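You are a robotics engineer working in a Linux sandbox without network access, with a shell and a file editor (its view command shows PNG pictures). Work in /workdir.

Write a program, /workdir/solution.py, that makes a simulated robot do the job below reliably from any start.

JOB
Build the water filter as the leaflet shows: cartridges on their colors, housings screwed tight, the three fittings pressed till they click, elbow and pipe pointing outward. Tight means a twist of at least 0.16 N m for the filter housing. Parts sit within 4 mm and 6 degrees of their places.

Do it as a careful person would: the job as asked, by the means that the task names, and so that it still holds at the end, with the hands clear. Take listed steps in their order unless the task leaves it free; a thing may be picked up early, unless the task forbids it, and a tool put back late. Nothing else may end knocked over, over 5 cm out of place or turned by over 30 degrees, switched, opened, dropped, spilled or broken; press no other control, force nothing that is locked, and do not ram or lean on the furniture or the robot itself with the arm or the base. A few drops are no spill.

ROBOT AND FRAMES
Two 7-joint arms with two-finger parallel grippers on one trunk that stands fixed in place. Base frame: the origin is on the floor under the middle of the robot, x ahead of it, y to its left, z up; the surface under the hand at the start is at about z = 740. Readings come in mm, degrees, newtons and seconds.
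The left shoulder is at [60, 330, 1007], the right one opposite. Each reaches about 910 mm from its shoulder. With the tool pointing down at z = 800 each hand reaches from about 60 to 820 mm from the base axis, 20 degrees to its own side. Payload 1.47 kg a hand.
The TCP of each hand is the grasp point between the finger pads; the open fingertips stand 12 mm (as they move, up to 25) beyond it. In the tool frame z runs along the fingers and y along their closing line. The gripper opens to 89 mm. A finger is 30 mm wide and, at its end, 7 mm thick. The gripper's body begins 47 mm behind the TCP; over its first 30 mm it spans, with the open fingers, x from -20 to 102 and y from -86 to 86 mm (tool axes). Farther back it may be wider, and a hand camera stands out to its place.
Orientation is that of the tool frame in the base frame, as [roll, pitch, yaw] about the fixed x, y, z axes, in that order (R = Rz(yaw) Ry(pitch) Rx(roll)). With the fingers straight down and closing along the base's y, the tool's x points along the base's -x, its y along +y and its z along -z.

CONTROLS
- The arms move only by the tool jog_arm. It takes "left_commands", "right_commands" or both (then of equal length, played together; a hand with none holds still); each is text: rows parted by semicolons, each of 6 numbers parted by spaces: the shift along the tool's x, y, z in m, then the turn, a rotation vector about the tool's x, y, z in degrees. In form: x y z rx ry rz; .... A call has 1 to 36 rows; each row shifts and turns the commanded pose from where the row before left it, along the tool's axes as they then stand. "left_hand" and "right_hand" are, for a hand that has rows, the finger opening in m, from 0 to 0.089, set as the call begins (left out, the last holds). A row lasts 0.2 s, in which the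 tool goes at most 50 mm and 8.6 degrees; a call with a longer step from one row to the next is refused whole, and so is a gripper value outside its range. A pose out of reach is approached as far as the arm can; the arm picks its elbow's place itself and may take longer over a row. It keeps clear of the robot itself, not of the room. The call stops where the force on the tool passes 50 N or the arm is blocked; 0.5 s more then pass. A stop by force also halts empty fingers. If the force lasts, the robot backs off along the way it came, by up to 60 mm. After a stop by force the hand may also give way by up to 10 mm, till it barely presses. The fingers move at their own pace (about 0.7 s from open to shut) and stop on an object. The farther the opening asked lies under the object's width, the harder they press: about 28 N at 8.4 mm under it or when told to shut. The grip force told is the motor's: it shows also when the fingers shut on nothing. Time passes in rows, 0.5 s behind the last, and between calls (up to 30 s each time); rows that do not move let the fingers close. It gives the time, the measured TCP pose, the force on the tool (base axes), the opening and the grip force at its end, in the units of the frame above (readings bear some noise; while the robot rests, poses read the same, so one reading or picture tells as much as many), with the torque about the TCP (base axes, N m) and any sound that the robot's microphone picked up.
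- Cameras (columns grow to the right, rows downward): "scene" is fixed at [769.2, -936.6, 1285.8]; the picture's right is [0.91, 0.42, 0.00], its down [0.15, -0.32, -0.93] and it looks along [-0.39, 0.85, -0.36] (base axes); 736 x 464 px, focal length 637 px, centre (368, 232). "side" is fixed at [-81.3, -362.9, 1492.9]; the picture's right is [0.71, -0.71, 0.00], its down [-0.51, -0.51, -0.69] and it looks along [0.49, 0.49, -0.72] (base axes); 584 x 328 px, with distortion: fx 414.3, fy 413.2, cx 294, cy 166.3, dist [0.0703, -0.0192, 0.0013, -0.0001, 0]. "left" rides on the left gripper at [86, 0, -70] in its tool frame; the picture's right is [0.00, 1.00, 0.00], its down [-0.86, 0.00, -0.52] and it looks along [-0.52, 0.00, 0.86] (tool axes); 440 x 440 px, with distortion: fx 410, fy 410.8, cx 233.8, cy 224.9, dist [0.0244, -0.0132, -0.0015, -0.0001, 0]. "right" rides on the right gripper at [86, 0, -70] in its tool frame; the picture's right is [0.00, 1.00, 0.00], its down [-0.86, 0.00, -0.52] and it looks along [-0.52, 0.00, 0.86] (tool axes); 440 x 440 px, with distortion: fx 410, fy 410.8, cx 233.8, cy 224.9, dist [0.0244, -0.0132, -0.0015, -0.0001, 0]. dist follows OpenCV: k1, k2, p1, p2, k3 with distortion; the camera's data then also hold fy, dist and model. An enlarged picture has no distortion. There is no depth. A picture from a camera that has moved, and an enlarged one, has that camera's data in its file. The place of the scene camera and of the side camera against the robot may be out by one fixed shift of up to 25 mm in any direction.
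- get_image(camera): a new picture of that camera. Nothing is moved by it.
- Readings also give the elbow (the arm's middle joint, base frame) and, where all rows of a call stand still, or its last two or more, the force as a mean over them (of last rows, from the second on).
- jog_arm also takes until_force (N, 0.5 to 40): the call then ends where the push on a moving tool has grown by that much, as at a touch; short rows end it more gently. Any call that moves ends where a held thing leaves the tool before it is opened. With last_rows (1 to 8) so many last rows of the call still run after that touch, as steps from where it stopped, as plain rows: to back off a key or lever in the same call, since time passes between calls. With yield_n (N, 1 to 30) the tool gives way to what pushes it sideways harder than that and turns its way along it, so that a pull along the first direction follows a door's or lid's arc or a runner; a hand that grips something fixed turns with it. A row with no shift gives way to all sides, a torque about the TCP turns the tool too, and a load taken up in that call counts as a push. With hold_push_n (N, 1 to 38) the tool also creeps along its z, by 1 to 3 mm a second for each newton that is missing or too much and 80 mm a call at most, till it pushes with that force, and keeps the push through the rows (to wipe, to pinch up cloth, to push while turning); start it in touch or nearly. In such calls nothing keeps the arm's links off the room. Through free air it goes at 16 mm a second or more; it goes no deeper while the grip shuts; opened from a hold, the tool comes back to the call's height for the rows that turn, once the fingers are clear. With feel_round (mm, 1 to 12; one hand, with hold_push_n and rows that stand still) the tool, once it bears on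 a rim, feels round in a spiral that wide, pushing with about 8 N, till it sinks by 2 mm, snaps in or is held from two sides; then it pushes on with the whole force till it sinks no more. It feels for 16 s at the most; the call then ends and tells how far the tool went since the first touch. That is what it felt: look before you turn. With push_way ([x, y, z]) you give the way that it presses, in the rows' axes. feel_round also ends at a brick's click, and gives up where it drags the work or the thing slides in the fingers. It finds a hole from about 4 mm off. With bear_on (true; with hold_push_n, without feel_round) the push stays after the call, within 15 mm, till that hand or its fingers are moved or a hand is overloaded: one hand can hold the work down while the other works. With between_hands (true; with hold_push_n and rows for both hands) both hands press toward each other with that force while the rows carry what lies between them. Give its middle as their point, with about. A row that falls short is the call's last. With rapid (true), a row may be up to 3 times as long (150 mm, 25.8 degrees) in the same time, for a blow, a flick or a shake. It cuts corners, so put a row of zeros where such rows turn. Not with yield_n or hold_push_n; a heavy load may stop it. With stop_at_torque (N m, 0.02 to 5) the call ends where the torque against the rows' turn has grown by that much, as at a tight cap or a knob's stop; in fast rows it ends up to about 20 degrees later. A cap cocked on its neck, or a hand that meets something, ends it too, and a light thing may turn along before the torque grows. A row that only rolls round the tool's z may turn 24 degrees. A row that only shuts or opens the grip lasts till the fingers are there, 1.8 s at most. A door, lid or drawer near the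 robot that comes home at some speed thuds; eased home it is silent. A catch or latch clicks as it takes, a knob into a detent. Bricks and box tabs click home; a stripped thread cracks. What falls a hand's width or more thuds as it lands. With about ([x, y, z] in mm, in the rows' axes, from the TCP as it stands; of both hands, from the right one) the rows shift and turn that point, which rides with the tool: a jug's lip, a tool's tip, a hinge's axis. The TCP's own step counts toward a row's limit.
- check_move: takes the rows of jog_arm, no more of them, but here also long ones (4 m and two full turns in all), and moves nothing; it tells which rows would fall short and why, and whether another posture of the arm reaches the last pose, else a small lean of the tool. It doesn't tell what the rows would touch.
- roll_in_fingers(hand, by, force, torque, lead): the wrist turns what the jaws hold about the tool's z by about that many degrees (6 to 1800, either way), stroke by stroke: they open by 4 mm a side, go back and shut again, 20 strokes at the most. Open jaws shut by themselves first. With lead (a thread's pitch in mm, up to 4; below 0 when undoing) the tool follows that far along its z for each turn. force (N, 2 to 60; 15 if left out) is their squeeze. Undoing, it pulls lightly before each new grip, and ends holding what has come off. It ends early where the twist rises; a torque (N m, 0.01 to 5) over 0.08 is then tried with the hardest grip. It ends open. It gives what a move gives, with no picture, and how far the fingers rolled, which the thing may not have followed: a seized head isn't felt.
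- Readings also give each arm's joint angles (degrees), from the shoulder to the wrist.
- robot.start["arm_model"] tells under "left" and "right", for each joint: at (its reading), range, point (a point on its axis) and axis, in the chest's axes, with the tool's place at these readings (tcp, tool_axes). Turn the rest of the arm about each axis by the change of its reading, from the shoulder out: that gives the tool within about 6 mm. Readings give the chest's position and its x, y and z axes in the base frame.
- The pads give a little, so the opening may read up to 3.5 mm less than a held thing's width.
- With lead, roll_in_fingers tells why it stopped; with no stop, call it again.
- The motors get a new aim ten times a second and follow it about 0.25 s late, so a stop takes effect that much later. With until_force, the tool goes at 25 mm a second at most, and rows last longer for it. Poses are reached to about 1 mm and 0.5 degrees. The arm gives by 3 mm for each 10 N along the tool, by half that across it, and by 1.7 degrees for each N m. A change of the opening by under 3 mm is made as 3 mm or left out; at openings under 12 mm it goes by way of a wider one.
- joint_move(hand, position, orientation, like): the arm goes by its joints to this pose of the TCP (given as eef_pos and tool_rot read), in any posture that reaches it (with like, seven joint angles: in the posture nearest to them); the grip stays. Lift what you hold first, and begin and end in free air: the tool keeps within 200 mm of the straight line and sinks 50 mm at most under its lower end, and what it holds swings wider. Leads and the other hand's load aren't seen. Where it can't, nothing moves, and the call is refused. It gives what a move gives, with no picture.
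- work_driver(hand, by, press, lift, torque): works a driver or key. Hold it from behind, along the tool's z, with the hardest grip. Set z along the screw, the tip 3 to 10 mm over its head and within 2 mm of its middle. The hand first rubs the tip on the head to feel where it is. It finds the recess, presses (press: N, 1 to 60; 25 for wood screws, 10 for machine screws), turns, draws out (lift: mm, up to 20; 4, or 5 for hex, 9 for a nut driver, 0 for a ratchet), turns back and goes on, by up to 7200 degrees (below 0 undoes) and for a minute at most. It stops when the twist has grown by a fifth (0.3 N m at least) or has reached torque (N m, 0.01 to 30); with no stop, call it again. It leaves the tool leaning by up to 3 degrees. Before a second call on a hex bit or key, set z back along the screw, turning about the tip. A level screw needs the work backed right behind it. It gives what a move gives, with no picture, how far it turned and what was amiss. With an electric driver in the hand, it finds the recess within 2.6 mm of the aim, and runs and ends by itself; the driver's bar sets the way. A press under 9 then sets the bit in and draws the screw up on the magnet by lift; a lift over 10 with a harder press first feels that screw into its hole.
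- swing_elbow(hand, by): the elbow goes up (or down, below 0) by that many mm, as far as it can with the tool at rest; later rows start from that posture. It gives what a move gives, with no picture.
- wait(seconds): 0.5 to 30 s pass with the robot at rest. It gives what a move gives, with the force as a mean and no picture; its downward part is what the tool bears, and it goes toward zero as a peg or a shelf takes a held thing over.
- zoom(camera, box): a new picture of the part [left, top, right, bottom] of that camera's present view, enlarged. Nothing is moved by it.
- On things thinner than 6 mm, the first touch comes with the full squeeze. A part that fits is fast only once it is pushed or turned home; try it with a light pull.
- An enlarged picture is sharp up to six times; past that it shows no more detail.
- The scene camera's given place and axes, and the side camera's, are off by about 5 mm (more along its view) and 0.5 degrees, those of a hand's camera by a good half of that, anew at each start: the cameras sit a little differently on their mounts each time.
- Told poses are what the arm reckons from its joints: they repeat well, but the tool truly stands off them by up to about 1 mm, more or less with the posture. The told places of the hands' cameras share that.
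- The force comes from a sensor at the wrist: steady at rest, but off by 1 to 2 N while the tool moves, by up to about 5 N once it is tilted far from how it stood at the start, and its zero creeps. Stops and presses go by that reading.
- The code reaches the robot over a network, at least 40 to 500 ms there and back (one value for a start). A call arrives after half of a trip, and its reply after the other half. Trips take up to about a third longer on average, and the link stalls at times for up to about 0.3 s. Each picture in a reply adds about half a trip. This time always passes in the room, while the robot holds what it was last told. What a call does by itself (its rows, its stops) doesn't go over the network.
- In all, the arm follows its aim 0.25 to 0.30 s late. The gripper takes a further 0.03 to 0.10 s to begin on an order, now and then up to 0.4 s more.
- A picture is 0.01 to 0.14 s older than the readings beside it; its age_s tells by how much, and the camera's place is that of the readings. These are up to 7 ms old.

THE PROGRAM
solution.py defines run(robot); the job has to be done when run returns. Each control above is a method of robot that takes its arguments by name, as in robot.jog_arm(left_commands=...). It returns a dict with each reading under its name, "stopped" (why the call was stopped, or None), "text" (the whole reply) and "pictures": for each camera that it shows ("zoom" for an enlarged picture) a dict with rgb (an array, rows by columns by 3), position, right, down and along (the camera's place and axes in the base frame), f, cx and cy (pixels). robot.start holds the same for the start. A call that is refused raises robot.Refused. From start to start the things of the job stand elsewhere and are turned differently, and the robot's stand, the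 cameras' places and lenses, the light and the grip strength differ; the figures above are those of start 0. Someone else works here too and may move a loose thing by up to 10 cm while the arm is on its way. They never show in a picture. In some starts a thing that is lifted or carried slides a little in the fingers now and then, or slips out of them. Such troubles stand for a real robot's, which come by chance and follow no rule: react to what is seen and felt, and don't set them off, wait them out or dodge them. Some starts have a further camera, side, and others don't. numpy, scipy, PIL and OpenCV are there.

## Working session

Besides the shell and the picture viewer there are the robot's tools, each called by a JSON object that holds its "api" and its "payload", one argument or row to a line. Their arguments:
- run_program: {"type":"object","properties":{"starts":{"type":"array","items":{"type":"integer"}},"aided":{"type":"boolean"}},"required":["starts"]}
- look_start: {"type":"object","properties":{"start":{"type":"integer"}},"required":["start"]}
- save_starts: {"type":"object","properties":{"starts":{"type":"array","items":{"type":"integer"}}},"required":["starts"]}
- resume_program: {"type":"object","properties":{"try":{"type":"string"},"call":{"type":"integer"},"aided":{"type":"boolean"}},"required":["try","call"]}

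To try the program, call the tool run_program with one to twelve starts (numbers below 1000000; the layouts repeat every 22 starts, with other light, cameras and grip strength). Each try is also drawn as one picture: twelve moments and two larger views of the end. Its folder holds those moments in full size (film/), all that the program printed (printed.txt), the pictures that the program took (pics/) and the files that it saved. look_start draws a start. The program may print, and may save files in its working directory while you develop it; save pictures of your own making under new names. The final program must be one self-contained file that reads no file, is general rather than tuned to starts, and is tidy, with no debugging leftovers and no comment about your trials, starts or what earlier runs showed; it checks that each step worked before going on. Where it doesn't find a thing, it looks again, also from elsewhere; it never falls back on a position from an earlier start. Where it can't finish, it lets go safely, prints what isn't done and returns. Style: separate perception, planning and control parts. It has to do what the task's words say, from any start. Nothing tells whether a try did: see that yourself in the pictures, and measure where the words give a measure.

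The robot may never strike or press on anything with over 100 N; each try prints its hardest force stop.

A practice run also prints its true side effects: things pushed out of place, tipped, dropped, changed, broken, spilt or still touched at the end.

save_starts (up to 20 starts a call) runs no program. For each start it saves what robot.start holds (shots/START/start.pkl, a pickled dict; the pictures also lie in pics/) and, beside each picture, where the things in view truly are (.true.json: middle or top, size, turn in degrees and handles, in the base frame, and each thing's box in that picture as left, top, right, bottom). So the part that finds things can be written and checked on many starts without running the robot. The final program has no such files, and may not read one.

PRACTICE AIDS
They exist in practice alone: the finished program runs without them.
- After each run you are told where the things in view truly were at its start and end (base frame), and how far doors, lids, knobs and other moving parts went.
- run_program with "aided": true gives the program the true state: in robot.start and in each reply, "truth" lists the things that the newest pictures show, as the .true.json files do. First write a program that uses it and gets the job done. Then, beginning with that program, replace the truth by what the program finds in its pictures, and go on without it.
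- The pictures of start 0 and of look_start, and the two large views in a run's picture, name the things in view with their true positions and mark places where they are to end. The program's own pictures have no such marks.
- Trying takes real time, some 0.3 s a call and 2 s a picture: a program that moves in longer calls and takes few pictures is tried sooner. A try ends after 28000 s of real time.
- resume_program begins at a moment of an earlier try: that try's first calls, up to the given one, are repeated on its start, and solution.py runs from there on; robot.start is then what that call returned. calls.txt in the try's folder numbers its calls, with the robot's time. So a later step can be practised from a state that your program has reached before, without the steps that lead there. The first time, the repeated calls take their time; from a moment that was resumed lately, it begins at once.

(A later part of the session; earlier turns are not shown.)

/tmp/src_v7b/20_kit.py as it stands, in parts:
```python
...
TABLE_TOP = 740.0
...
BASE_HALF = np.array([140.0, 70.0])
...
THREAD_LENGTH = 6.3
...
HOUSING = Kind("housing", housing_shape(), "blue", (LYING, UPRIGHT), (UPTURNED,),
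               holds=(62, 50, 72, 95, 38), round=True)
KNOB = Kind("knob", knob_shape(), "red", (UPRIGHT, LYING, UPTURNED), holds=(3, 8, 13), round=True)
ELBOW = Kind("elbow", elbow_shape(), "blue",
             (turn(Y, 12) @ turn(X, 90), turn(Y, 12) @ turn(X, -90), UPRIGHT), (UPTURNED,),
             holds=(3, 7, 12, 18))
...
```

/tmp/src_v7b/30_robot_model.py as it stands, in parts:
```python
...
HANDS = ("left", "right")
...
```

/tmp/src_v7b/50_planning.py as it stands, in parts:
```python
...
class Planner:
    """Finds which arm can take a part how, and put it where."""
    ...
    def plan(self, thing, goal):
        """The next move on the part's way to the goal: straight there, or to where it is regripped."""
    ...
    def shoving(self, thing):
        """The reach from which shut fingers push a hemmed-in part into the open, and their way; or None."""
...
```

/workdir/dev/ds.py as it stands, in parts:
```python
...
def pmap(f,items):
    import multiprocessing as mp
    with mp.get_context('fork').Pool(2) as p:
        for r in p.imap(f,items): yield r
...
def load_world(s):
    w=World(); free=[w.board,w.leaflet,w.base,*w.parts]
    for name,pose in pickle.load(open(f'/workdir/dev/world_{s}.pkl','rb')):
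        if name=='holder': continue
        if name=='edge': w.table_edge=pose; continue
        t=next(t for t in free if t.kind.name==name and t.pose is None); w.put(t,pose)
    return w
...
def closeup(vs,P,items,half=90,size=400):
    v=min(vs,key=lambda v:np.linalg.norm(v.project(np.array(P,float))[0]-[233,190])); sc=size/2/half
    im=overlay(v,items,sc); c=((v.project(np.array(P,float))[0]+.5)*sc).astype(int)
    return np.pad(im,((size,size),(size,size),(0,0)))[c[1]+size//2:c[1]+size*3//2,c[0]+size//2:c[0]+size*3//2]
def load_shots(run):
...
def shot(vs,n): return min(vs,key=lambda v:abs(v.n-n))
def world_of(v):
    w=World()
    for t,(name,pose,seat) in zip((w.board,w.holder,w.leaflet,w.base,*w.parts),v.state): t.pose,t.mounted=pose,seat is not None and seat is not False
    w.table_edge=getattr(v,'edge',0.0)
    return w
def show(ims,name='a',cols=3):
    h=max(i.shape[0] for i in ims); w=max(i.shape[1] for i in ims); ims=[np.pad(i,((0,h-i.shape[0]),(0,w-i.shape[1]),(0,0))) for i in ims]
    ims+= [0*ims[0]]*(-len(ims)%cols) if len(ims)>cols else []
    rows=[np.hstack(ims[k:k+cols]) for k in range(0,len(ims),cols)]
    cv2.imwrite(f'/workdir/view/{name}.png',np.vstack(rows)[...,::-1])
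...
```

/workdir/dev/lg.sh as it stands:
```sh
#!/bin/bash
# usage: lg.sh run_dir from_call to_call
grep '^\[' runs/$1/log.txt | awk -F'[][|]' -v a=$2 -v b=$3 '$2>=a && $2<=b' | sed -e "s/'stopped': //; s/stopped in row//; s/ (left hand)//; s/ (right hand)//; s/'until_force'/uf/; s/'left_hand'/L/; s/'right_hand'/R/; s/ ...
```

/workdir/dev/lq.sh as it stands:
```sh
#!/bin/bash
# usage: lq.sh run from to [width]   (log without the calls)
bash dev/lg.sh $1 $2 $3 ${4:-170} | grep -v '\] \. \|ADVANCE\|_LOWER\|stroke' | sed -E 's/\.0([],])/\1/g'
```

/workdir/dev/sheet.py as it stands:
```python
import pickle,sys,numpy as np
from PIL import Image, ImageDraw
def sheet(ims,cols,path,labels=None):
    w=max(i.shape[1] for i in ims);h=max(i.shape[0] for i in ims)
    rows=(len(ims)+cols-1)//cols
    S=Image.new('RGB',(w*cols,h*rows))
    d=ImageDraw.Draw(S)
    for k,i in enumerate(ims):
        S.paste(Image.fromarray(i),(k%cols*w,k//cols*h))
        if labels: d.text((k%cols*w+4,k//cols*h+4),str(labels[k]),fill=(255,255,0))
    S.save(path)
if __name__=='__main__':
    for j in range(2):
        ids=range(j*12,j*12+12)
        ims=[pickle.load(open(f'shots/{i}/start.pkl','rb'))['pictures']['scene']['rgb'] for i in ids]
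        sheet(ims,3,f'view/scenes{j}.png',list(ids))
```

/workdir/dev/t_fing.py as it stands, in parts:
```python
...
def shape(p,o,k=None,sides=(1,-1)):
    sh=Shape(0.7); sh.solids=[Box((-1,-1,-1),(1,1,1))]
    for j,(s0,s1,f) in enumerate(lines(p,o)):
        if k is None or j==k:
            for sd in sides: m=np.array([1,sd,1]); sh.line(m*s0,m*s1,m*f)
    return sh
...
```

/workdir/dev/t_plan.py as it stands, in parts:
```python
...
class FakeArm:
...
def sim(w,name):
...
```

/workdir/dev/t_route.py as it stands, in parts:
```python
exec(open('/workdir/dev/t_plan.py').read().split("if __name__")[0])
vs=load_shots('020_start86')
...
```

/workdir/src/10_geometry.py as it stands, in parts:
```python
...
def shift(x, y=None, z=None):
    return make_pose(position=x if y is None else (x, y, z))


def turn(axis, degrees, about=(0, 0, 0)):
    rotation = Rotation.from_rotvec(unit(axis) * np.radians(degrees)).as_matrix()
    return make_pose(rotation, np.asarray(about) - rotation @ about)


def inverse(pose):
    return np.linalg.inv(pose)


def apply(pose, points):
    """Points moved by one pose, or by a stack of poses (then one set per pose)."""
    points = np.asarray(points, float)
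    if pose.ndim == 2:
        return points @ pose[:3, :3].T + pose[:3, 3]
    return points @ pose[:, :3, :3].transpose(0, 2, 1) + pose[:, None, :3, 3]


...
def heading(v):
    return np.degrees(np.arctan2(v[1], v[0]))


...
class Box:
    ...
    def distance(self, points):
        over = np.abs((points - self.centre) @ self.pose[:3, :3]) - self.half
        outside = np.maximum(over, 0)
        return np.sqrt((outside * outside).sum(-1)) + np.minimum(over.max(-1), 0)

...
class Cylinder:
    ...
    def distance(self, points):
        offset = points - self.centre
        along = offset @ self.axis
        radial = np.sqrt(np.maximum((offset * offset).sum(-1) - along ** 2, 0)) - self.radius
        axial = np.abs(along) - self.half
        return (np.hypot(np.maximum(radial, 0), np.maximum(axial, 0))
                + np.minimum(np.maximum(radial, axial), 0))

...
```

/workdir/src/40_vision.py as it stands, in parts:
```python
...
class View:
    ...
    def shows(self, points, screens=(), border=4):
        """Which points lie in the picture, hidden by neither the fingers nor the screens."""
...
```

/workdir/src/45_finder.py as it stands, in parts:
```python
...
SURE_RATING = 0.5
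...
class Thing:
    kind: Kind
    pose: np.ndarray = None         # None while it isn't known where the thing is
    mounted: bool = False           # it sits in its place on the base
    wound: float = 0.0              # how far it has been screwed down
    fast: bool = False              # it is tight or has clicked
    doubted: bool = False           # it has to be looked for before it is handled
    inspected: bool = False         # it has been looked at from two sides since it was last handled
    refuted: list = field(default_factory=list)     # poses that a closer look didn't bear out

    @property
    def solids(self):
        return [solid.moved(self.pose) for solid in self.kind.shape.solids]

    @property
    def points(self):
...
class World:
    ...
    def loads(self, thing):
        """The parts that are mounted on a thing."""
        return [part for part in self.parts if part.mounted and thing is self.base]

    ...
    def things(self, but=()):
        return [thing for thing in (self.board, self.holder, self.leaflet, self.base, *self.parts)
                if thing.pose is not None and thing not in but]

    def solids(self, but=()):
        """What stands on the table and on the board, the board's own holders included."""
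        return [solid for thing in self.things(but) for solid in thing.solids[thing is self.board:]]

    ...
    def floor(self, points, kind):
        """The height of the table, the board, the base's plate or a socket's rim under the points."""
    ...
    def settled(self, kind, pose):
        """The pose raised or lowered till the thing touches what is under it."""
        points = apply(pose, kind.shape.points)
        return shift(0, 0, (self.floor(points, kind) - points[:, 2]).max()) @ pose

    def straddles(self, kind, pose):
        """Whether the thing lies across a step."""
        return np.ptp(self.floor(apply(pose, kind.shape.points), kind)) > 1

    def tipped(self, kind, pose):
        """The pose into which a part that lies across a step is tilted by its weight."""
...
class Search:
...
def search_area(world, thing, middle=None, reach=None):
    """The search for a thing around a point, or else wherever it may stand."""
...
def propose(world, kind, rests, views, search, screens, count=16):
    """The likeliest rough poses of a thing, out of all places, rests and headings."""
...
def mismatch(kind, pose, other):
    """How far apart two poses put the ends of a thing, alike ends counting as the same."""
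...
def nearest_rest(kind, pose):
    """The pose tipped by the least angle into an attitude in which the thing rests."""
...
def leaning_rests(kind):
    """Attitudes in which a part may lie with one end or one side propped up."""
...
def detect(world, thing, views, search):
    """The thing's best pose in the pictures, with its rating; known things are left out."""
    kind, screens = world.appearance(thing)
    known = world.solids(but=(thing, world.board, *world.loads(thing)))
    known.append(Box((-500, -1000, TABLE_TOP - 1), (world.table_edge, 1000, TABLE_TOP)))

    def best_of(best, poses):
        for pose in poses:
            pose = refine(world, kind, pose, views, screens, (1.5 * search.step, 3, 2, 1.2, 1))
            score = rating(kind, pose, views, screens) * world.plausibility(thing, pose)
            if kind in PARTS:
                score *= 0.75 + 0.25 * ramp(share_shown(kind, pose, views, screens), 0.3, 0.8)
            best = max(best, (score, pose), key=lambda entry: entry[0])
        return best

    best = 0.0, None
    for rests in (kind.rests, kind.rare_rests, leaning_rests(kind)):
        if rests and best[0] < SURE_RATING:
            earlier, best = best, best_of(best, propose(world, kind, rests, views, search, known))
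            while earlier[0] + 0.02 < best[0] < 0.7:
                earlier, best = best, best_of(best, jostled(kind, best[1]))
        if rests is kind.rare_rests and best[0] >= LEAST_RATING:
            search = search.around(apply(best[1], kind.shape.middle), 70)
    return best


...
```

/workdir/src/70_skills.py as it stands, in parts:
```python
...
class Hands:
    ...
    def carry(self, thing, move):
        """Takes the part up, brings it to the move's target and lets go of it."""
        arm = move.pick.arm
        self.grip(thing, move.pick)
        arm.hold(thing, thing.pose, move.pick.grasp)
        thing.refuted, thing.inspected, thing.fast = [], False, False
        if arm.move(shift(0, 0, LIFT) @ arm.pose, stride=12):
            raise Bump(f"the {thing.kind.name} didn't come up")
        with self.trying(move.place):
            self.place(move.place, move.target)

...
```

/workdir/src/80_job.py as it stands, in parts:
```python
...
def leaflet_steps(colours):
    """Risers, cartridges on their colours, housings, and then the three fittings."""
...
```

{"api": "run_program", "payload": {
  "starts": [95,98,103,110,111,112],
  "aided": true
}}

```text
start 95: the program ran to its end; ended at 1247 s after 609 calls; force stops 0; side effects: none; picture: runs/025_start95/film.png
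truly, at the start (base frame, mm): water filter base middle [448.0, 59.0, 774.0], turned -90.0 degrees; riser tube middle [588.0, -146.0, 786.0], turned -90.0 degrees; white sediment cartridge middle [614.0, 442.0, 792.0], turned 28.0 degrees; riser tube middle [518.0, -146.0, 786.0], turned -90.0 degrees; black carbon cartridge middle [354.0, 244.0, 792.0], turned 46.0 degrees; riser tube middle [448.0, -146.0, 786.0], turned -90.0 degrees; orange mineral cartridge middle [582.0, 90.0, 792.0], turned 27.0 degrees; filter housing middle [613.0, 191.0, 780.0], turned 116.0 degrees; filter housing middle [312.0, 134.0, 780.0], turned 114.0 degrees; filter housing middle [617.0, -16.0, 780.0], turned -90.0 degrees; inlet elbow middle [415.0, 391.0, 762.0], turned 40.0 degrees; red flow knob middle [591.0, -296.0, 764.0], turned 84.0 degrees; outlet pipe middle [337.0, -265.0, 761.0], turned 0.0 degrees; green kit board middle [478.0, 59.0, 757.0], turned -90.0 degrees; water filter leaflet middle [830.0, 13.0, 873.0], turned -80.0 degrees
truly, at the end (base frame, mm): water filter base middle [449.0, 59.0, 774.0], turned -90.0 degrees; riser tube middle [475.0, -29.0, 802.0], turned -38.0 degrees; white sediment cartridge middle [476.0, 147.0, 824.0], turned -35.0 degrees; riser tube middle [474.0, 59.0, 802.0], turned -33.0 degrees; black carbon cartridge middle [475.0, 59.0, 824.0], turned 21.0 degrees; orange mineral cartridge middle [475.0, -29.0, 824.0], turned 15.0 degrees; filter housing middle [475.0, 147.0, 839.0], turned 23.0 degrees; filter housing middle [475.0, -29.0, 839.0], turned -115.0 degrees; filter housing middle [475.0, 59.0, 839.0], turned -113.0 degrees; inlet elbow middle [402.0, 186.0, 801.0], turned -91.0 degrees; red flow knob middle [402.0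, 59.0, 796.0], turned 173.0 degrees; outlet pipe middle [402.0, -81.0, 850.0], turned -90.0 degrees
Setback: the knob needs a second look.
The water filter is built.
LOC-pip risL0 risL0 risL0 whiL0 blaL0 oraL0 houL60 SCR 1071/0.25 hou>LL90 houR52 SCR 1073/0.25 houR70 SCR 1073/0.25 kno>LR150 <<407:the knob needs a second look>> LOC-kno knoR15 miss10 PRE snap elb~L45 miss10 ALI ALI PRE snap pip~R45 ALI PRE snap | real 2186 cpu 202

start 98: the program ran to its end; ended at 1285 s after 602 calls; force stops 0; side effects: none; picture: runs/025_start98/film.png
truly, at the start (base frame, mm): water filter base middle [443.0, 64.0, 774.0], turned 82.0 degrees; riser tube middle [588.0, -161.0, 786.0], turned -91.0 degrees; white sediment cartridge middle [613.0, 445.0, 792.0], turned -82.0 degrees; riser tube middle [518.0, -160.0, 786.0], turned -91.0 degrees; black carbon cartridge middle [623.0, 68.0, 792.0], turned -152.0 degrees; riser tube middle [448.0, -159.0, 786.0], turned -91.0 degrees; orange mineral cartridge middle [576.0, 291.0, 792.0], turned -145.0 degrees; filter housing middle [442.0, 259.0, 780.0], turned -90.0 degrees; filter housing middle [589.0, 178.0, 780.0], turned 139.0 degrees; filter housing middle [593.0, -333.0, 780.0], turned -22.0 degrees; inlet elbow middle [356.0, 267.0, 762.0], turned -73.0 degrees; red flow knob middle [508.0, -360.0, 764.0], turned 154.0 degrees; outlet pipe middle [313.0, -150.0, 753.0], turned 85.0 degrees; green kit board middle [480.0, 45.0, 757.0], turned -91.0 degrees; water filter leaflet middle [784.0, -16.0, 873.0], turned -84.0 degrees
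truly, at the end (base frame, mm): water filter base middle [443.0, 64.0, 774.0], turned 82.0 degrees; riser tube middle [430.0, 155.0, 802.0], turned -21.0 degrees; white sediment cartridge middle [406.0, -20.0, 824.0], turned -85.0 degrees; riser tube middle [418.0, 68.0, 802.0], turned -137.0 degrees; black carbon cartridge middle [417.0, 67.0, 824.0], turned -157.0 degrees; riser tube middle [406.0, -20.0, 802.0], turned -112.0 degrees; orange mineral cartridge middle [430.0, 155.0, 824.0], turned -154.0 degrees; filter housing middle [418.0, 68.0, 839.0], turned 89.0 degrees; filter housing middle [405.0, -20.0, 839.0], turned 107.0 degrees; filter housing middle [430.0, 155.0, 839.0], turned 83.0 degrees; inlet elbow middle [472.0, -68.0, 801.0], turned 80.0 degrees; red flow knob middle [490.0, 57.0, 796.0], turned 157.0 degrees; outlet pipe middle [509.0, 196.0, 850.0], turned 83.0 degrees
The water filter is built.
LOC-pip risL0 risL0 risR0 whiL0 blaL0 miss10 oraL0 houL60 miss5 SCR 1070/0.24 houR60 miss4 SCR 1072/0.29 houR45 slid3 SCR 1070/0.25 knoR15 PRE snap elb~R70 miss11 ALI ALI PRE snap pip~L70 ALI PRE snap | real 2256 cpu 149

start 103: the program ran to its end; ended at 1416 s after 683 calls; force stops 0; side effects: none; picture: runs/025_start103/film.png
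truly, at the start (base frame, mm): water filter base middle [604.0, 47.0, 774.0], turned 172.0 degrees; riser tube middle [695.0, -200.0, 786.0], turned -90.0 degrees; white sediment cartridge middle [647.0, -101.0, 792.0], turned -116.0 degrees; riser tube middle [625.0, -200.0, 786.0], turned -90.0 degrees; black carbon cartridge middle [710.0, 397.0, 792.0], turned 70.0 degrees; riser tube middle [555.0, -200.0, 786.0], turned -90.0 degrees; orange mineral cartridge middle [741.0, 262.0, 792.0], turned -106.0 degrees; filter housing middle [676.0, 187.0, 780.0], turned 89.0 degrees; filter housing middle [582.0, 314.0, 780.0], turned -63.0 degrees; filter housing middle [543.0, -364.0, 780.0], turned 84.0 degrees; inlet elbow middle [422.0, 244.0, 757.0], turned -56.0 degrees; red flow knob middle [404.0, -31.0, 752.0], turned 51.0 degrees; outlet pipe middle [410.0, -298.0, 757.0], turned -64.0 degrees; green kit board middle [585.0, 5.0, 757.0], turned -90.0 degrees
truly, at the end (base frame, mm): water filter base middle [604.0, 47.0, 774.0], turned 172.0 degrees; riser tube middle [688.0, 9.0, 802.0], turned -85.0 degrees; white sediment cartridge middle [688.0, 9.0, 824.0], turned -99.0 degrees; riser tube middle [601.0, 21.0, 802.0], turned -55.0 degrees; black carbon cartridge middle [601.0, 22.0, 824.0], turned -29.0 degrees; riser tube middle [514.0, 33.0, 802.0], turned -82.0 degrees; orange mineral cartridge middle [514.0, 34.0, 824.0], turned -90.0 degrees; filter housing middle [688.0, 9.0, 839.0], turned -2.0 degrees; filter housing middle [601.0, 21.0, 839.0], turned 2.0 degrees; filter housing middle [513.0, 33.0, 839.0], turned 92.0 degrees; inlet elbow middle [736.0, 76.0, 801.0], turned 173.0 degrees; red flow knob middle [611.0, 93.0, 796.0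], turned -71.0 degrees; outlet pipe middle [472.0, 113.0, 850.0], turned 171.0 degrees
Setback: the black cartridge slipped out of the fingers.
Setback: the pipe lies otherwise than planned for.
Setback: the left arm has no free way.
The water filter is built.
LOC-elb LOC-pip risR15 miss15 risR0 miss15 risR0 whiR15 blaL0 <<161:the black cartridge slipped out of the fingers>> LOC-bla blaL52 oraL0 houL90 ref miss6 SCR 1073/0.26 houL60 SCR 1070/0.24 houR52 miss6 SCR 1070/0.26 knoL15 miss10 PRE snap elb~L38 miss10 ALI ALI ALI PRE snap pip~R70 <<609:the pipe lies otherwise than planned for>> pip~L90 <<610:the left arm has no free way>> pip~R70 miss10 ALI PRE snap | real 2327 cpu 178

start 110: the program ran to its end; ended at 1187 s after 610 calls; force stops 0; side effects: none; picture: runs/025_start110/film.png
truly, at the start (base frame, mm): water filter base middle [402.0, 130.0, 774.0], turned -90.0 degrees; riser tube middle [540.0, -76.0, 786.0], turned -90.0 degrees; white sediment cartridge middle [534.0, 192.0, 792.0], turned -167.0 degrees; riser tube middle [470.0, -76.0, 786.0], turned -90.0 degrees; black carbon cartridge middle [579.0, 126.0, 792.0], turned -176.0 degrees; riser tube middle [400.0, -75.0, 786.0], turned -90.0 degrees; orange mineral cartridge middle [508.0, 71.0, 792.0], turned -15.0 degrees; filter housing middle [553.0, 500.0, 780.0], turned -16.0 degrees; filter housing middle [388.0, 539.0, 780.0], turned -17.0 degrees; filter housing middle [306.0, -171.0, 780.0], turned -173.0 degrees; inlet elbow middle [476.0, 349.0, 762.0], turned 100.0 degrees; red flow knob middle [276.0, 58.0, 764.0], turned -122.0 degrees; outlet pipe middle [597.0, 30.0, 760.0], turned 148.0 degrees; green kit board middle [432.0, 130.0, 757.0],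 turned -90.0 degrees; water filter leaflet middle [750.0, 61.0, 873.0], turned -88.0 degrees
truly, at the end (base frame, mm): water filter base middle [401.0, 129.0, 774.0], turned -90.0 degrees; riser tube middle [427.0, 41.0, 802.0], turned -48.0 degrees; white sediment cartridge middle [428.0, 216.0, 824.0], turned -148.0 degrees; riser tube middle [428.0, 129.0, 802.0], turned -48.0 degrees; black carbon cartridge middle [428.0, 129.0, 824.0], turned -164.0 degrees; riser tube middle [428.0, 217.0, 802.0], turned -40.0 degrees; orange mineral cartridge middle [427.0, 40.0, 824.0], turned -48.0 degrees; filter housing middle [428.0, 217.0, 839.0], turned -37.0 degrees; filter housing middle [427.0, 41.0, 839.0], turned 160.0 degrees; filter housing middle [427.0, 129.0, 839.0], turned 156.0 degrees; inlet elbow middle [355.0, 256.0, 801.0], turned -92.0 degrees; red flow knob middle [354.0, 129.0, 796.0], turned -118.0 degrees; outlet pipe middle [353.0, -11.0, 850.0], turned -92.0 degrees
The water filter is built.
LOC-pip risL0 risL0 miss14 risL0 whiL0 blaL0 oraL0 houL60 SCR 1070/0.25 houL52 SCR 1073/0.25 houL52 SCR 1069/0.25 knoL15 miss10 PRE snap elb~L52 ALI ALI PRE snap pip>LR90 slid4 pip~R60 ALI PRE snap | real 2203 cpu 176

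start 111: the program ran to its end; ended at 1138 s after 597 calls; force stops 0; side effects: none; picture: runs/025_start111/film.png
truly, at the start (base frame, mm): water filter base middle [376.0, 70.0, 774.0], turned 62.0 degrees; riser tube middle [536.0, -140.0, 786.0], turned -91.0 degrees; white sediment cartridge middle [590.0, 376.0, 792.0], turned -160.0 degrees; riser tube middle [467.0, -138.0, 786.0], turned -91.0 degrees; black carbon cartridge middle [548.0, 174.0, 792.0], turned 95.0 degrees; riser tube middle [397.0, -137.0, 786.0], turned -91.0 degrees; orange mineral cartridge middle [584.0, 435.0, 792.0], turned -178.0 degrees; filter housing middle [392.0, 323.0, 780.0], turned 74.0 degrees; filter housing middle [375.0, 459.0, 780.0], turned 163.0 degrees; filter housing middle [549.0, -291.0, 780.0], turned -170.0 degrees; inlet elbow middle [561.0, 260.0, 762.0], turned -150.0 degrees; red flow knob middle [536.0, -60.0, 764.0], turned 83.0 degrees; outlet pipe middle [484.0, -208.0, 761.0], turned 121.0 degrees; green kit board middle [431.0, 67.0, 757.0], turned -91.0 degrees; water filter leaflet middle [775.0, 45.0, 873.0], turned -84.0 degrees
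truly, at the end (base frame, mm): water filter base middle [376.0, 70.0, 774.0], turned 62.0 degrees; riser tube middle [395.0, 160.0, 802.0], turned -149.0 degrees; white sediment cartridge middle [311.0, 5.0, 824.0], turned -170.0 degrees; riser tube middle [353.0, 82.0, 802.0], turned -125.0 degrees; black carbon cartridge middle [354.0, 83.0, 824.0], turned 56.0 degrees; orange mineral cartridge middle [396.0, 160.0, 824.0], turned 174.0 degrees; filter housing middle [311.0, 5.0, 839.0], turned 111.0 degrees; filter housing middle [353.0, 82.0, 839.0], turned -15.0 degrees; filter housing middle [395.0, 160.0, 839.0], turned -34.0 degrees; inlet elbow middle [358.0, -64.0, 801.0], turned 62.0 degrees; red flow knob middle [417.0, 48.0, 796.0], turned 51.0 degrees; outlet pipe middle [484.0, 171.0, 850.0], turned 61.0 degrees
The water filter is built.
risL0 risL0 risL0 whiL0 blaL0 oraL0 houL60 SCR 1072/0.26 hou>SL70 ref houL0 SCR 1068/0.25 houL60 slid4 SCR 1070/0.24 knoL15 miss11 PRE snap elb~L38 ALI PRE snap pip~R52 miss12 ALI ALI PRE snap | real 2051 cpu 144

start 112: the program ran to its end; ended at 3762 s after 1899 calls; force stops 0; side effects: none; picture: runs/025_start112/film.png
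truly, at the start (base frame, mm): water filter base middle [455.0, 5.0, 774.0], turned -90.0 degrees; riser tube middle [595.0, -200.0, 786.0], turned -90.0 degrees; white sediment cartridge middle [597.0, -70.0, 792.0], turned 10.0 degrees; riser tube middle [525.0, -200.0, 786.0], turned -90.0 degrees; black carbon cartridge middle [329.0, 113.0, 792.0], turned -34.0 degrees; riser tube middle [455.0, -200.0, 786.0], turned -90.0 degrees; orange mineral cartridge middle [331.0, -11.0, 792.0], turned -19.0 degrees; filter housing middle [607.0, 316.0, 780.0], turned 7.0 degrees; filter housing middle [621.0, 63.0, 780.0], turned 173.0 degrees; filter housing middle [494.0, -398.0, 780.0], turned 134.0 degrees; inlet elbow middle [303.0, 231.0, 750.0], turned -123.0 degrees; red flow knob middle [303.0, -79.0, 752.0], turned -133.0 degrees; outlet pipe middle [639.0, -255.0, 757.0], turned -77.0 degrees; green kit board middle [485.0, 5.0, 757.0], turned -90.0 degrees
truly, at the end (base frame, mm): water filter base middle [454.0, 5.0, 774.0], turned -90.0 degrees; riser tube middle [481.0, -83.0, 802.0], turned -81.0 degrees; white sediment cartridge middle [480.0, 92.0, 824.0], turned 46.0 degrees; riser tube middle [481.0, 5.0, 802.0], turned -76.0 degrees; black carbon cartridge middle [481.0, 6.0, 824.0], turned -64.0 degrees; riser tube middle [481.0, 93.0, 802.0], turned -98.0 degrees; orange mineral cartridge middle [481.0, -82.0, 824.0], turned -22.0 degrees; filter housing middle [480.0, 5.0, 839.0], turned 112.0 degrees; filter housing middle [480.0, 93.0, 839.0], turned -22.0 degrees; filter housing middle [480.0, -83.0, 839.0], turned -165.0 degrees; inlet elbow middle [426.0, 72.0, 794.0], turned -44.0 degrees; red flow knob middle [407.0, 5.0, 796.0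], turned -112.0 degrees; outlet pipe middle [639.0, -255.0, 757.0], turned -77.0 degrees
Setback: the elbow slipped out of the fingers.
Setback: the elbow slipped out of the fingers.
Setback: the elbow can't be found.
Setback: the elbow can't be found.
Setback: the elbow can't be found.
Setback: the elbow can't be found.
Setback: the elbow can't be found.
Setback: the elbow can't be found.
Setback: the elbow can't be found.
Setback: the elbow can't be found.
Setback: the elbow can't be found.
Setback: the elbow can't be found.
Setback: the elbow can't be found.
Setback: the elbow can't be found.
Setback: the elbow can't be found.
Setback: the elbow can't be found.
Setback: the elbow can't be found.
Setback: the elbow can't be found.
Setback: the elbow can't be found.
Setback: the elbow can't be found.
Not done: elbow, pipe.
LOC-pip risR0 risR0 risR0 whiR0 blaR0 oraR0 houL52 SCR 1072/0.25 houL52 SCR 1074/0.28 houR60 SCR 1069/0.24 knoL15 miss10 PRE snap elb>LL90 <<449:the elbow slipped out of the fingers>> LOC-elb elb~L38 <<468:the elbow slipped out of the fingers>> LOC-elb <<555:the elbow can't be found>> LOC-elb <<634:the elbow can't be found>> LOC-elb <<713:the elbow can't be found>> LOC-elb <<792:the elbow can't be found>> LOC-elb <<871:the elbow can't be found>> LOC-elb <<950:the elbow can't be found>> LOC-elb <<1029:the elbow can't be found>> LOC-elb <<1108:the elbow can't be found>> LOC-elb <<1187:the elbow can't be found>> LOC-elb <<1266:the elbow can't be found>> LOC-elb <<1345:the elbow can't be found>> LOC-elb <<1424:the elbow can't be found>> LOC-elb <<1503:the elbow can't be found>> LOC-elb <<1582:the elbow can't be found>> LOC-elb <<1661:the elbow can't be found>> LOC-elb <<1740:the elbow can't be found>> LOC-elb <<1819:the elbow can't be found>> LOC-elb <<1898:the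 elbow can't be found>> | real 4327 cpu 958
```

```bash
cd /workdir && bash dev/lg.sh 025_start112 436 470 210 | grep -v ADVANCE | head -50; bash dev/lq.sh 025_start112 470 560 200 | head -20; cat > /tmp/v.py <<'EOF'
exec(open('/workdir/dev/ds.py').read())
vs=load_shots('025_start112'); S=[v for v in vs if 468<=v.n<=556]
print([(v.n,v.tag) for v in S]); print([t for t in S[0].truth if 'elbow' in t['name']])
P=np.array([426,72,794.]); S2=[v for v in S if v.shows(P[None])[0]]; print([v.n for v in S2])
ims=[closeup([v],P,[],half=70,size=330) for v in S2[:12]]
show(ims,cols=4)
EOF
python3 /tmp/v.py
```

```text
[436|906] . jog_ {} [392.3 3.5 888.4] F [0. 0.4 0.2] M [-0.06, 0.02, -0.04] o 0.0 {}
[438|907] mounted knob 0.67 [407.9 4.8 796.5] d[-0. 0.2 -0.1] r[-0.2 0.2 -7.9] head-173.2 true[407.0, 5.0, 796.0] tilt0 yaw-112.0
[438|907] CARRY elbow >L cost 5.5
[438|907] APPROACH left tilt90 w34 h17 play7.0 c3.0 at[296. 218.2 778. ] z[-0.0, 0.0, -1.0] q[25 -16 0 171 0 25 82]
[440|924] . jog_ {L: 0.048} [295.8 218. 837.6] F [0.3 0.1 0.1] M [-0.01, 0.06, 0.0] o 48.1 {}
[442|926] track elbow 0.68 [303. 229.8 749.6] d[0.9 2.1 -0.1] r[-0.3 0.6 -0.6] true[303.0, 231.0, 750.0] tilt90 yaw-123.0
[442|926] detect elbow 0.69 (array([303.1, 230.1, 749.7]), [-0.19, -0.98, 0.01]) 3s
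[443|930] . jog_ {} [297.4 221.5 828.4] F [0.1 0. 0. ] M [0.0, 0.02, 0.0] o 48.1 {}
[445|935] . jog_ {uf: 5} [297.1 220.9 777.4] F [0.1 -0.3 0.2] M [0.06, 0.01, 0.0] o 48.1 {}
[446|936] . jog_ {L: 0.0} [297. 221. 777.4] F [0.1 0. 0. ] M [0.0, 0.02, 0.0] o 34.5 {}
[447|938] . jog_ {} [296.8 220.7 822.3] F [0.2 0. -0.1] M [0.0, 0.03, -0.01] o 34.5 {}
[447|938] PLACE left tilt90 w34 h17 play7.0 c0.0 at[526.7 250.7 789.8] z[-0.01, -0.0, -1.0] q[10 17 0 127 1 36 39]
[448|940] . join {} [495.9 240.7 845.3] F [0.9 0.9 -0.6] M [-0.07, 0.1, 0.0] o 0.0 {'stopped: the held thing left the tool; the commanded pose is now the measured one'}
[449|941] SETBACK the elbow slipped out of the fingers
[449|941] LOCATE elbow
[451|944] . jog_ {L: 0.089} [472. 227.9 1067.5] F [0.6 0.7 0.1] M [-0.09, 0.1, -0.04] o 88.8 {}
[456|949] mounted elbow 0.04 [408.2 133.3 802.2] d[-1.1 0.2 0.2] r[-0. -0.1 -3.3] head86.2 true[448.0, 222.0, 762.0] tilt90 yaw167.0
[456|949] detect elbow 0.74 (array([448.2, 220.2, 761.4]), [-0.21, -0.98, -0.0]) 2s
[456|949] CARRY elbow ~ cost 3.7
[456|949] APPROACH left tilt38 w47 h35 play7.0 c1.8 at[452.8 237.6 780.3] z[-0.18, -0.77, -0.62] q[-7 25 -3 127 53 67 -152]
[457|955] . jog_ {L: 0.061} [466.7 103.6 1031.5] F [0.2 0.7 0.4] M [-0.08, 0.06, -0.06] o 60.7 {}
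[460|961] track elbow 0.78 [449.8 223.5 761.4] d[1.6 3.3 0. ] r[0. -0. 0.8] true[448.0, 222.0, 762.0] tilt90 yaw167.0
[461|962] . jog_ {} [462.9 279.2 811.5] F [0. -0.4 0.1] M [0.02, 0.0, 0.0] o 60.7 {}
[463|967] . jog_ {uf: 5} [454.4 240.4 780. ] F [0. -0.7 0.2] M [0.06, 0.0, -0.02] o 60.7 {}
[464|969] . jog_ {L: 0.0} [454.5 240.7 780.1] F [-0.3 -0.8 0.2] M [0.06, -0.03, 0.02] o 46.7 {}
[465|971] . jog_ {} [454.5 241.2 825.1] F [-0.1 -0.6 0. ] M [0.04, -0.02, 0.0] o 46.7 {}
[465|971] PLACE left tilt38 w47 h35 play7.0 c0.1 at[401.6 103. 820. ] z[0.52, 0.33, -0.79] q[41 5 7 144 -62 44 -49]
[467|975] . join {} [375.9 88.5 923.3] F [-0.1 0.6 0.2] M [-0.08, 0.01, -0.05] o 0.0 {'stopped: the held thing left the tool; the commanded pose is now the measured one'}
[468|976] SETBACK the elbow slipped out of the fingers
[468|976] LOCATE elbow
[470|980] . jog_ {L: 0.089} [372.6 131.7 1107.2] F [0. -0.2 0. ] M [0.01, 0.0, 0.01] o 88.8 {}
[475|985] mounted elbow 0.03 [408.7 133.5 802.1] d[-0.5 0.3 0.1] r[-0.1 -0. -2.7] head86.8 true[426, 72, 794] tilt90 yaw-44.0
[475|985] detect elbow 0.10 (array([516.3, -48.2, 800.9]), [0, -0, 1]) 11s
[502|1034] detect elbow 0.11 (array([517.7, -63.2, 804.7]), [-0.21, 0.98, -0]) 18s
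[529|1093] detect elbow 0.08 (array([466.8, -200.6, 769. ]), [0, -0, 1]) 7s
[555|1138] detect elbow 0.09 (array([464.8, -204.8, 772.5]), [0.08, 0.32, 0.94]) 13s
[555|1138] SETBACK the elbow can't be found
[555|1138] LOCATE elbow
[(472, 'locate'), (475, 'locate'), (480, 'locate'), (483, 'locate'), (486, 'locate'), (489, 'locate'), (493, 'locate'), (496, 'locate'), (499, 'locate'), (502, 'locate'), (506, 'locate'), (509, 'locate'), (512, 'locate'), (515, 'locate'), (519, 'locate'), (523, 'locate'), (526, 'locate'), (529, 'locate'), (533, 'locate'), (536, 'locate'), (539, 'locate'), (542, 'locate'), (546, 'locate'), (549, 'locate'), (552, 'locate'), (555, 'locate')]
[{'name': 'inlet elbow', 'centre': [426.0, 72.0, 794.0], 'size': [47.0, 24.0, 34.0], 'yaw': -44.0, 'tilt': 90, 'foot_top_z': [777.0, 810.0]}]
[472, 475, 480, 483, 499, 502, 506, 509, 533, 555]
```

View /workdir/view/a.png

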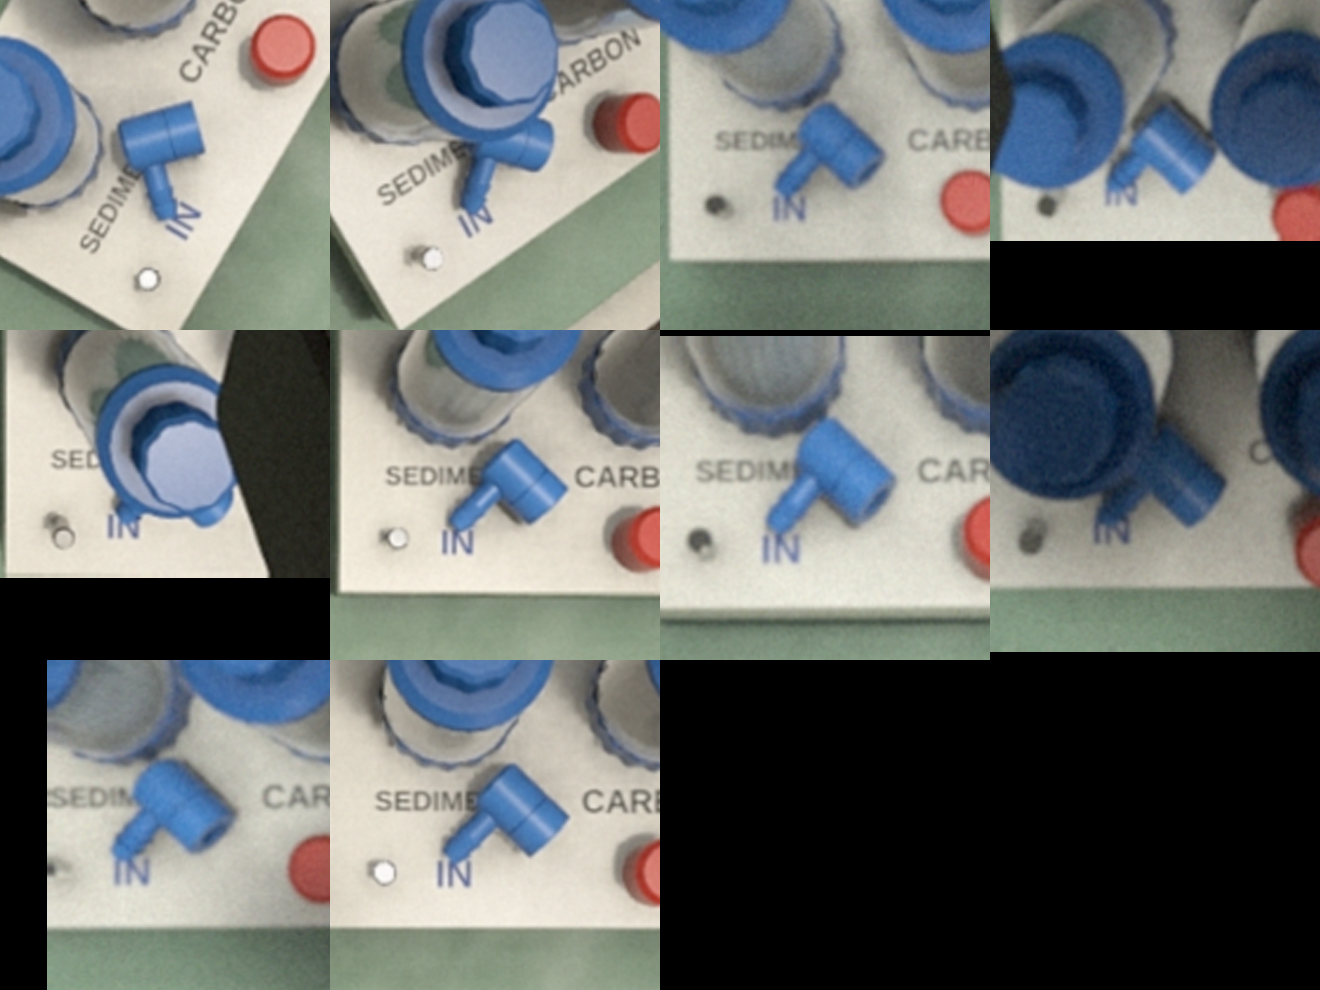

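```bash
cd /workdir && for r in runs/01[568]_* runs/02[035]_*; do awk -v r=$(basename $r) '/CARRY/{k=$3" "$4} /\] PLACE/{g=$4" "$5" "$6} /slipped out|shifted in/{if($0~/SETBACK/) printf "%s %s %s | %s | %s\n", r,$1,k,g,prev} /\. (jog_|join)/{prev=$3}' $r/log.txt; done | sed 's/_start/:/; s/cost//'; echo; echo "grasps used (kind width: count)"; cat runs/01[568]_*/log.txt runs/02[035]_*/log.txt | awk '/CARRY/{k=$3} /\] PLACE/{print k,$5}' | sort | uniq -c | awk '{printf "%s %s:%s  ",$2,$3,$1}'; echo; for r in runs/01[568]_* runs/02[035]_*; do echo -n "$(basename $r | sed s/_start/:/)=$(grep -o 'slid[0-9]*' $r/printed.txt | sed s/slid// | tr '\n' ',') "; done
```

```text
015:6 [316|605] housing  | tilt0 w57 h83 | jog_
016:68 [174|311] housing  | tilt0 w40 h58 | jog_
016:73 [423|1066] elbow ~ | tilt45 w47 h35 | jog_
016:75 [519|1096] pipe ~ | tilt38 w10 h72 | join
018:79 [114|226] white cartridge | tilt52 w40 h49 | join
018:79 [219|420] housing  | tilt52 w57 h64 | join
018:81 [206|347] housing  | tilt60 w57 h63 | join
020:84 [422|975] knob  | tilt15 w28 h36 | join
020:85 [188|390] housing  | tilt0 w40 h58 | jog_
023:103 [639|1374] elbow >S | tilt15 w47 h33 | jog_
023:98 [1212|2447] riser  | tilt28 w14 h65 | jog_
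023:98 [1340|2695] riser  | tilt66 w14 h58 | jog_
025:103 [161|319] black cartridge | tilt0 w40 h58 | join
025:112 [449|941] elbow >L | tilt90 w34 h17 | join
025:112 [468|976] elbow ~ | tilt38 w47 h35 | join

grasps used (kind width: count)
black w40:34  elbow w24:2  elbow w34:4  elbow w47:43  housing w34:4  housing w57:106  housing w58:3  knob w28:34  orange w40:35  pipe w10:25  pipe w22:12  pipe w65:1  riser w14:131  white w39:1  white w40:35  
015:3= 015:4=4, 015:5=7, 015:6=13,10,6, 016:66=3,3,19, 016:67= 016:68= 016:73=36,5,8, 016:74=7, 016:75= 018:76=7,7,54,22,45, 018:77= 018:78= 018:79=3, 018:80= 018:81=10, 020:82= 020:83= 020:84=6, 020:85=11, 020:86= 020:87= 023:103=7, 023:90= 023:92= 023:95= 023:96=6,7, 023:98=7,15,6,9,5,7,4,3,14,11,7,12,3,26, 025:103= 025:110=4, 025:111=4, 025:112= 025:95= 025:98=3, 
```

```bash
cd /workdir && cat > /tmp/e.py <<'EOF'
import sys; sys.path.insert(0,'/workdir/dev'); from ed import *
sub('45','''    inspected: bool = False ''','''    handled: bool = False           # it has been lifted, and so may have dropped onto the base
    inspected: bool = False ''')
sub('45','''    known = world.solids(but=(thing, world.board, *world.loads(thing)))
    known.append(Box((-500, -1000, TABLE_TOP - 1), (world.table_edge, 1000, TABLE_TOP)))
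''','''    known = world.solids(but=(thing, world.board, world.base, *world.loads(thing)))
    known.append(Box((-500, -1000, TABLE_TOP - 1), (world.table_edge, 1000, TABLE_TOP)))
    base = [] if thing is world.base or world.base.pose is None else world.base.solids
    masks = [known + base] + [known + base[1:]] * thing.handled
''')
sub('45','''    for rests in (kind.rests, kind.rare_rests, leaning_rests(kind)):
        if rests and best[0] < SURE_RATING:
            earlier, best = best, best_of(best, propose(world, kind, rests, views, search, known))
''','''    for rests, mask in itertools.product((kind.rests, kind.rare_rests, leaning_rests(kind)), masks):
        if rests and best[0] < SURE_RATING:
            earlier, best = best, best_of(best, propose(world, kind, rests, views, search, mask))
''')
sub('70','''        thing.refuted, thing.inspected, thing.fast = [], False, False
''','''        thing.refuted, thing.handled, thing.inspected, thing.fast = [], True, False, False
''')
EOF
python3 /tmp/e.py; grep -n "def detect" -A32 src/45_finder.py; cat dev/t_plan.py; cat > /tmp/v.py <<'EOF'
exec(open('/workdir/dev/ds.py').read())
vs=load_shots('025_start112'); 
for ns in ((472,475),(480,483,486,489,493,496,499,502)):
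    S=[shot(vs,n) for n in ns]; w=world_of(S[-1]); th=next(p for p in w.parts if p.kind is ELBOW); th.handled=True
    t0=time.time(); r,p=detect(w,th,S,search_area(w,th,th.middle if len(ns)==2 else None,150)); print(r,apply(p,ELBOW.shape.middle),p[2,:3].round(2).tolist(),time.time()-t0)
EOF
python3 /tmp/v.py
```

```text
337:def detect(world, thing, views, search):
338-    """The thing's best pose in the pictures, with its rating; known things are left out."""
339-    kind, screens = world.appearance(thing)
340-    known = world.solids(but=(thing, world.board, world.base, *world.loads(thing)))
341-    known.append(Box((-500, -1000, TABLE_TOP - 1), (world.table_edge, 1000, TABLE_TOP)))
342-    base = [] if thing is world.base or world.base.pose is None else world.base.solids
343-    masks = [known + base] + [known + base[1:]] * thing.handled
344-
345-    def best_of(best, poses):
346-        for pose in poses:
347-            pose = refine(world, kind, pose, views, screens, (1.5 * search.step, 3, 2, 1.2, 1))
348-            score = rating(kind, pose, views, screens) * world.plausibility(thing, pose)
349-            if kind in PARTS:
350-                score *= 0.75 + 0.25 * ramp(share_shown(kind, pose, views, screens), 0.3, 0.8)
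351-            best = max(best, (score, pose), key=lambda entry: entry[0])
352-        return best
353-
354-    best = 0.0, None
355-    for rests, mask in itertools.product((kind.rests, kind.rare_rests, leaning_rests(kind)), masks):
356-        if rests and best[0] < SURE_RATING:
357-            earlier, best = best, best_of(best, propose(world, kind, rests, views, search, mask))
358-            while earlier[0] + 0.02 < best[0] < 0.7:
359-                earlier, best = best, best_of(best, jostled(kind, best[1]))
360-        if rests is kind.rare_rests and best[0] >= LEAST_RATING:
361-            search = search.around(apply(best[1], kind.shape.middle), 70)
362-    return best
363-
364-
365-def jostled(kind, pose):
366-    """Poses a little beside this one, from which a fit that got stuck may do better."""
367-    middle = apply(pose, kind.shape.middle)
368-    return [shift(2.5 * level(way)) @ turn(Z, angle, middle) @ pose
369-            for way, angle in zip(range(0, 360, 45), itertools.cycle((4, -4, 0)))]
import os; os.environ['OMP_NUM_THREADS']=os.environ['OPENBLAS_NUM_THREADS']='1'
exec(open('/workdir/dev/ds.py').read())
Grasp.tilt=property(lambda g:angle_between(g.pose[:3,2],-Z))
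class FakeArm:
    def __init__(s,hand,st):
        chest=make_pose(np.array(st["chest axes"]).T,st["chest position"]); s.hand=hand; s.chain=Chain(st['arm_model'][hand],chest)
        side=1 if hand=='left' else -1
        s.parking=s.chain.postures((shift(290,side*440,1120)@turn(Z,180+side*25)@FINGERS_DOWN)[None])[0][0]; s.joints=s.parking
st=pickle.load(open('/workdir/shots/0/start.pkl','rb'))
def sim(w,name):
    arms=[FakeArm(h,st) for h in HANDS]; P=Planner(w,arms); line=f'{name}: '; t0=time.time()
    for stp in leaflet_steps(('white','black','orange')):
        kind=stp.kind; goal=replace(stp.target,pose=w.base.pose@stp.target.pose)
        cands=sorted([p for p in w.parts if p.kind is kind and not p.mounted],key=lambda p:np.linalg.norm(p.middle-goal.pose[:3,3]))
        for step in range(4):
            t1=time.time()
            for th in cands:
                m=P.plan(th,goal)
                if m: break
            if not m: line+=f'{kind.name[:3]}:NONE '; th.pose=goal.pose; break
            cands=[th]; arm=m.pick.arm; ch=arm.chain
            if P.active not in (None,arm): P.active.joints=P.active.parking
            P.active=arm
            q=ch.follow(m.pick.joints,(m.pick.tool@shift(0,0,-APPROACH))[None])[0][0]
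            a=route(ch,P.room(arm),arm.joints,q,m.pick.grasp.opening)
            q0=ch.follow(m.pick.joints,(shift(0,0,45)@m.pick.tool)[None])[0][0]; q1=ch.follow(m.place.joints,(shift(0,0,m.target.entry+HOVER)@m.place.tool)[None])[0][0]
            b=route(ch,P.room(arm,(th,)),q0,q1,m.pick.grasp.width,apply(inverse(m.pick.grasp.pose),kind.shape.points))
            arm.joints=ch.follow(m.place.joints,(m.place.tool@shift(0,0,-APPROACH))[None])[0][0]
            th.pose=m.place.pose
            tag='' if m.target is goal else '~' if m.target.entry else '>'+('S' if th.pose[2,2]>.5 else 'L')
            line+=f'{kind.name[:3]}{tag}{arm.hand[0].upper()}{m.pick.grasp.tilt:.0f}c{m.cost:.0f}{"" if a is not None and b is not None else "[NOROUTE]"}{f"({time.time()-t1:.0f}s)" if time.time()-t1>8 else ""} '
            if m.target.entry: break
        else: line+='LOOP '; th.pose=goal.pose
        th.mounted=True
        for k in range(5):
            if kind.round or abs(wrap(heading(goal.pose[:3,0])-heading(th.pose[:3,0])))<3: break
            f=P.aligning(th,th.pose,goal.pose)
            if not f: line+='turn:NONE '; break
            line+=f'turn{f[0].grasp.tilt:.0f}/{f[1]:.0f} '; th.pose=turn(Z,f[1],th.pose[:3,3])@th.pose
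        if kind is HOUSING:
            t1=time.time(); f=P.turning(th,th.pose,-STROKE); line+=f'scr{f[0].grasp.tilt:.0f}/{-f[1]:.0f}({time.time()-t1:.0f}s) ' if f else 'scr:NONE '
        th.pose=goal.pose
        if kind in (KNOB,ELBOW,PIPE):
            b=P.pressing(th); line+=f'press{b.grasp.tilt:.0f}c{b.cost:.0f} ' if b else 'press:NONE '
    return line+f't={time.time()-t0:.0f}'
def one(s): return sim(load_world(s),s)
if __name__=='__main__':
    for l in pmap(one,[int(a) for a in sys.argv[1:]] or [start_of(p) for p in DATA if start_of(p) not in (22,23,25)]): print(l,flush=True)
0.5230290004794702 [426.7  69.2 793.7] [-0.21, 0.98, -0.0] 9.443617820739746
0.5512618861243913 [426.8  71.  793.7] [-0.21, 0.98, -0.0] 18.194090366363525
```

```bash
cd /workdir && cat > dev/t_plate.py <<'EOF'
exec(open('/workdir/dev/t_plan.py').read().split('def sim(')[0])
def case(a):
    s,k,seed=a; rng=np.random.default_rng(seed); w=load_world(s); steps=leaflet_steps(('white','black','orange'))
    for stp in steps[:k]:
        th=next(p for p in w.parts if p.kind is stp.kind and not p.mounted); th.pose=w.base.pose@stp.target.pose@shift(0,0,-THREAD_LENGTH*(stp.kind is HOUSING)); th.mounted=True
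    stp=steps[k]; kind=stp.kind; th=next(p for p in w.parts if p.kind is kind and not p.mounted); goal=replace(stp.target,pose=w.base.pose@stp.target.pose)
    others=[so for t in w.things(but=(th,w.board)) for so in (t.solids[4:] if t is w.base else t.solids)]
    for n in range(3000):
        lying=[r for r in kind.rests if abs(r[2,2])<.5]; rest=lying[rng.integers(len(lying))] if kind is not KNOB or rng.random()<.6 else kind.rests[rng.choice([0,2])]
        xy=rng.uniform(-1,1,2)*(BASE_HALF-4); pose=w.base.pose@shift(*xy,0)@turn(Z,rng.uniform(0,360))@shift(-apply(rest,kind.shape.centroid))@rest
        pose=w.settled(kind,pose)
        if w.straddles(kind,pose) and (w.floor(apply(pose,kind.shape.points),kind)>w.base.pose[2,3]+1).any(): pose=w.tipped(kind,pose)
        pts=apply(pose,kind.shape.skin)
        if min(so.distance(pts).min() for so in others)>0 and apply(pose,kind.shape.centroid)[2]>w.base.pose[2,3] and mismatch(kind,pose,nearest_rest(kind,pose))<15: break
    else: return k,None,'nofit'
    th.pose=pose; th.handled=True; P=Planner(w,[FakeArm(h,st) for h in HANDS]); t0=time.time(); res=''
    for n in range(3):
        m=P.plan(th,goal)
        if m: res+='go' if m.target.entry else 'via'; break
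        push=P.shoving(th)
        if not push: res+='NONE'; break
        res+='shove,'; th.pose=w.settled(kind,shift(push[1])@th.pose)
    return k,(s,seed,np.round(xy),round(heading((inverse(w.base.pose)@pose)[:3,2]))),res+(f'({time.time()-t0:.0f}s)' if time.time()-t0>30 else '')
if __name__=='__main__':
    W=[3,4,5,6,66,67,68,73,74,75,76,77,78,79,80,81,82,83,84,85,86,87]; N=int(sys.argv[1]); ks=[int(a) for a in sys.argv[2:]]
    import collections; out=collections.defaultdict(list)
    for k,info,res in pmap(case,[(W[(7*j+k)%22],k,100*k+j) for k in ks for j in range(N)]):
        out[k].append(res)
        if 'NONE' in res: print(k,info,res,flush=True)
    for k in out: print(k,dict(collections.Counter(out[k])))
EOF
timeout 570 python3 dev/t_plate.py 10 1 4 7 9 10 11
```

```text
9 (75, 900, array([-124.,   54.]), -122) NONE
9 (82, 901, array([-40.,  47.]), 121) NONE
9 (81, 904, array([-131.,  -34.]), -143) NONE
9 (73, 906, array([-65., -37.]), 176) NONE
9 (87, 908, array([34., 56.]), 133) NONE
10 (76, 1000, array([-68., -41.]), 84) NONE
10 (5, 1002, array([-41., -18.]), -94) NONE
10 (4, 1005, array([117., -28.]), 140) NONE
10 (74, 1006, array([ 82., -22.]), 56) NONE
11 (84, 1101, array([44., 22.]), 105) NONE
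11 (82, 1107, array([-72., -43.]), -139) NONE
11 (74, 1109, array([ 53., -49.]), 154) NONE
1 {'via': 3, 'go': 7}
4 {'go': 9, 'via': 1}
7 {'via': 3, 'go': 7}
9 {'NONE': 5, 'go': 4, 'via(39s)': 1}
10 {'NONE': 4, 'via': 4, 'go': 2}
11 {'go': 6, 'NONE': 3, 'via': 1}
```

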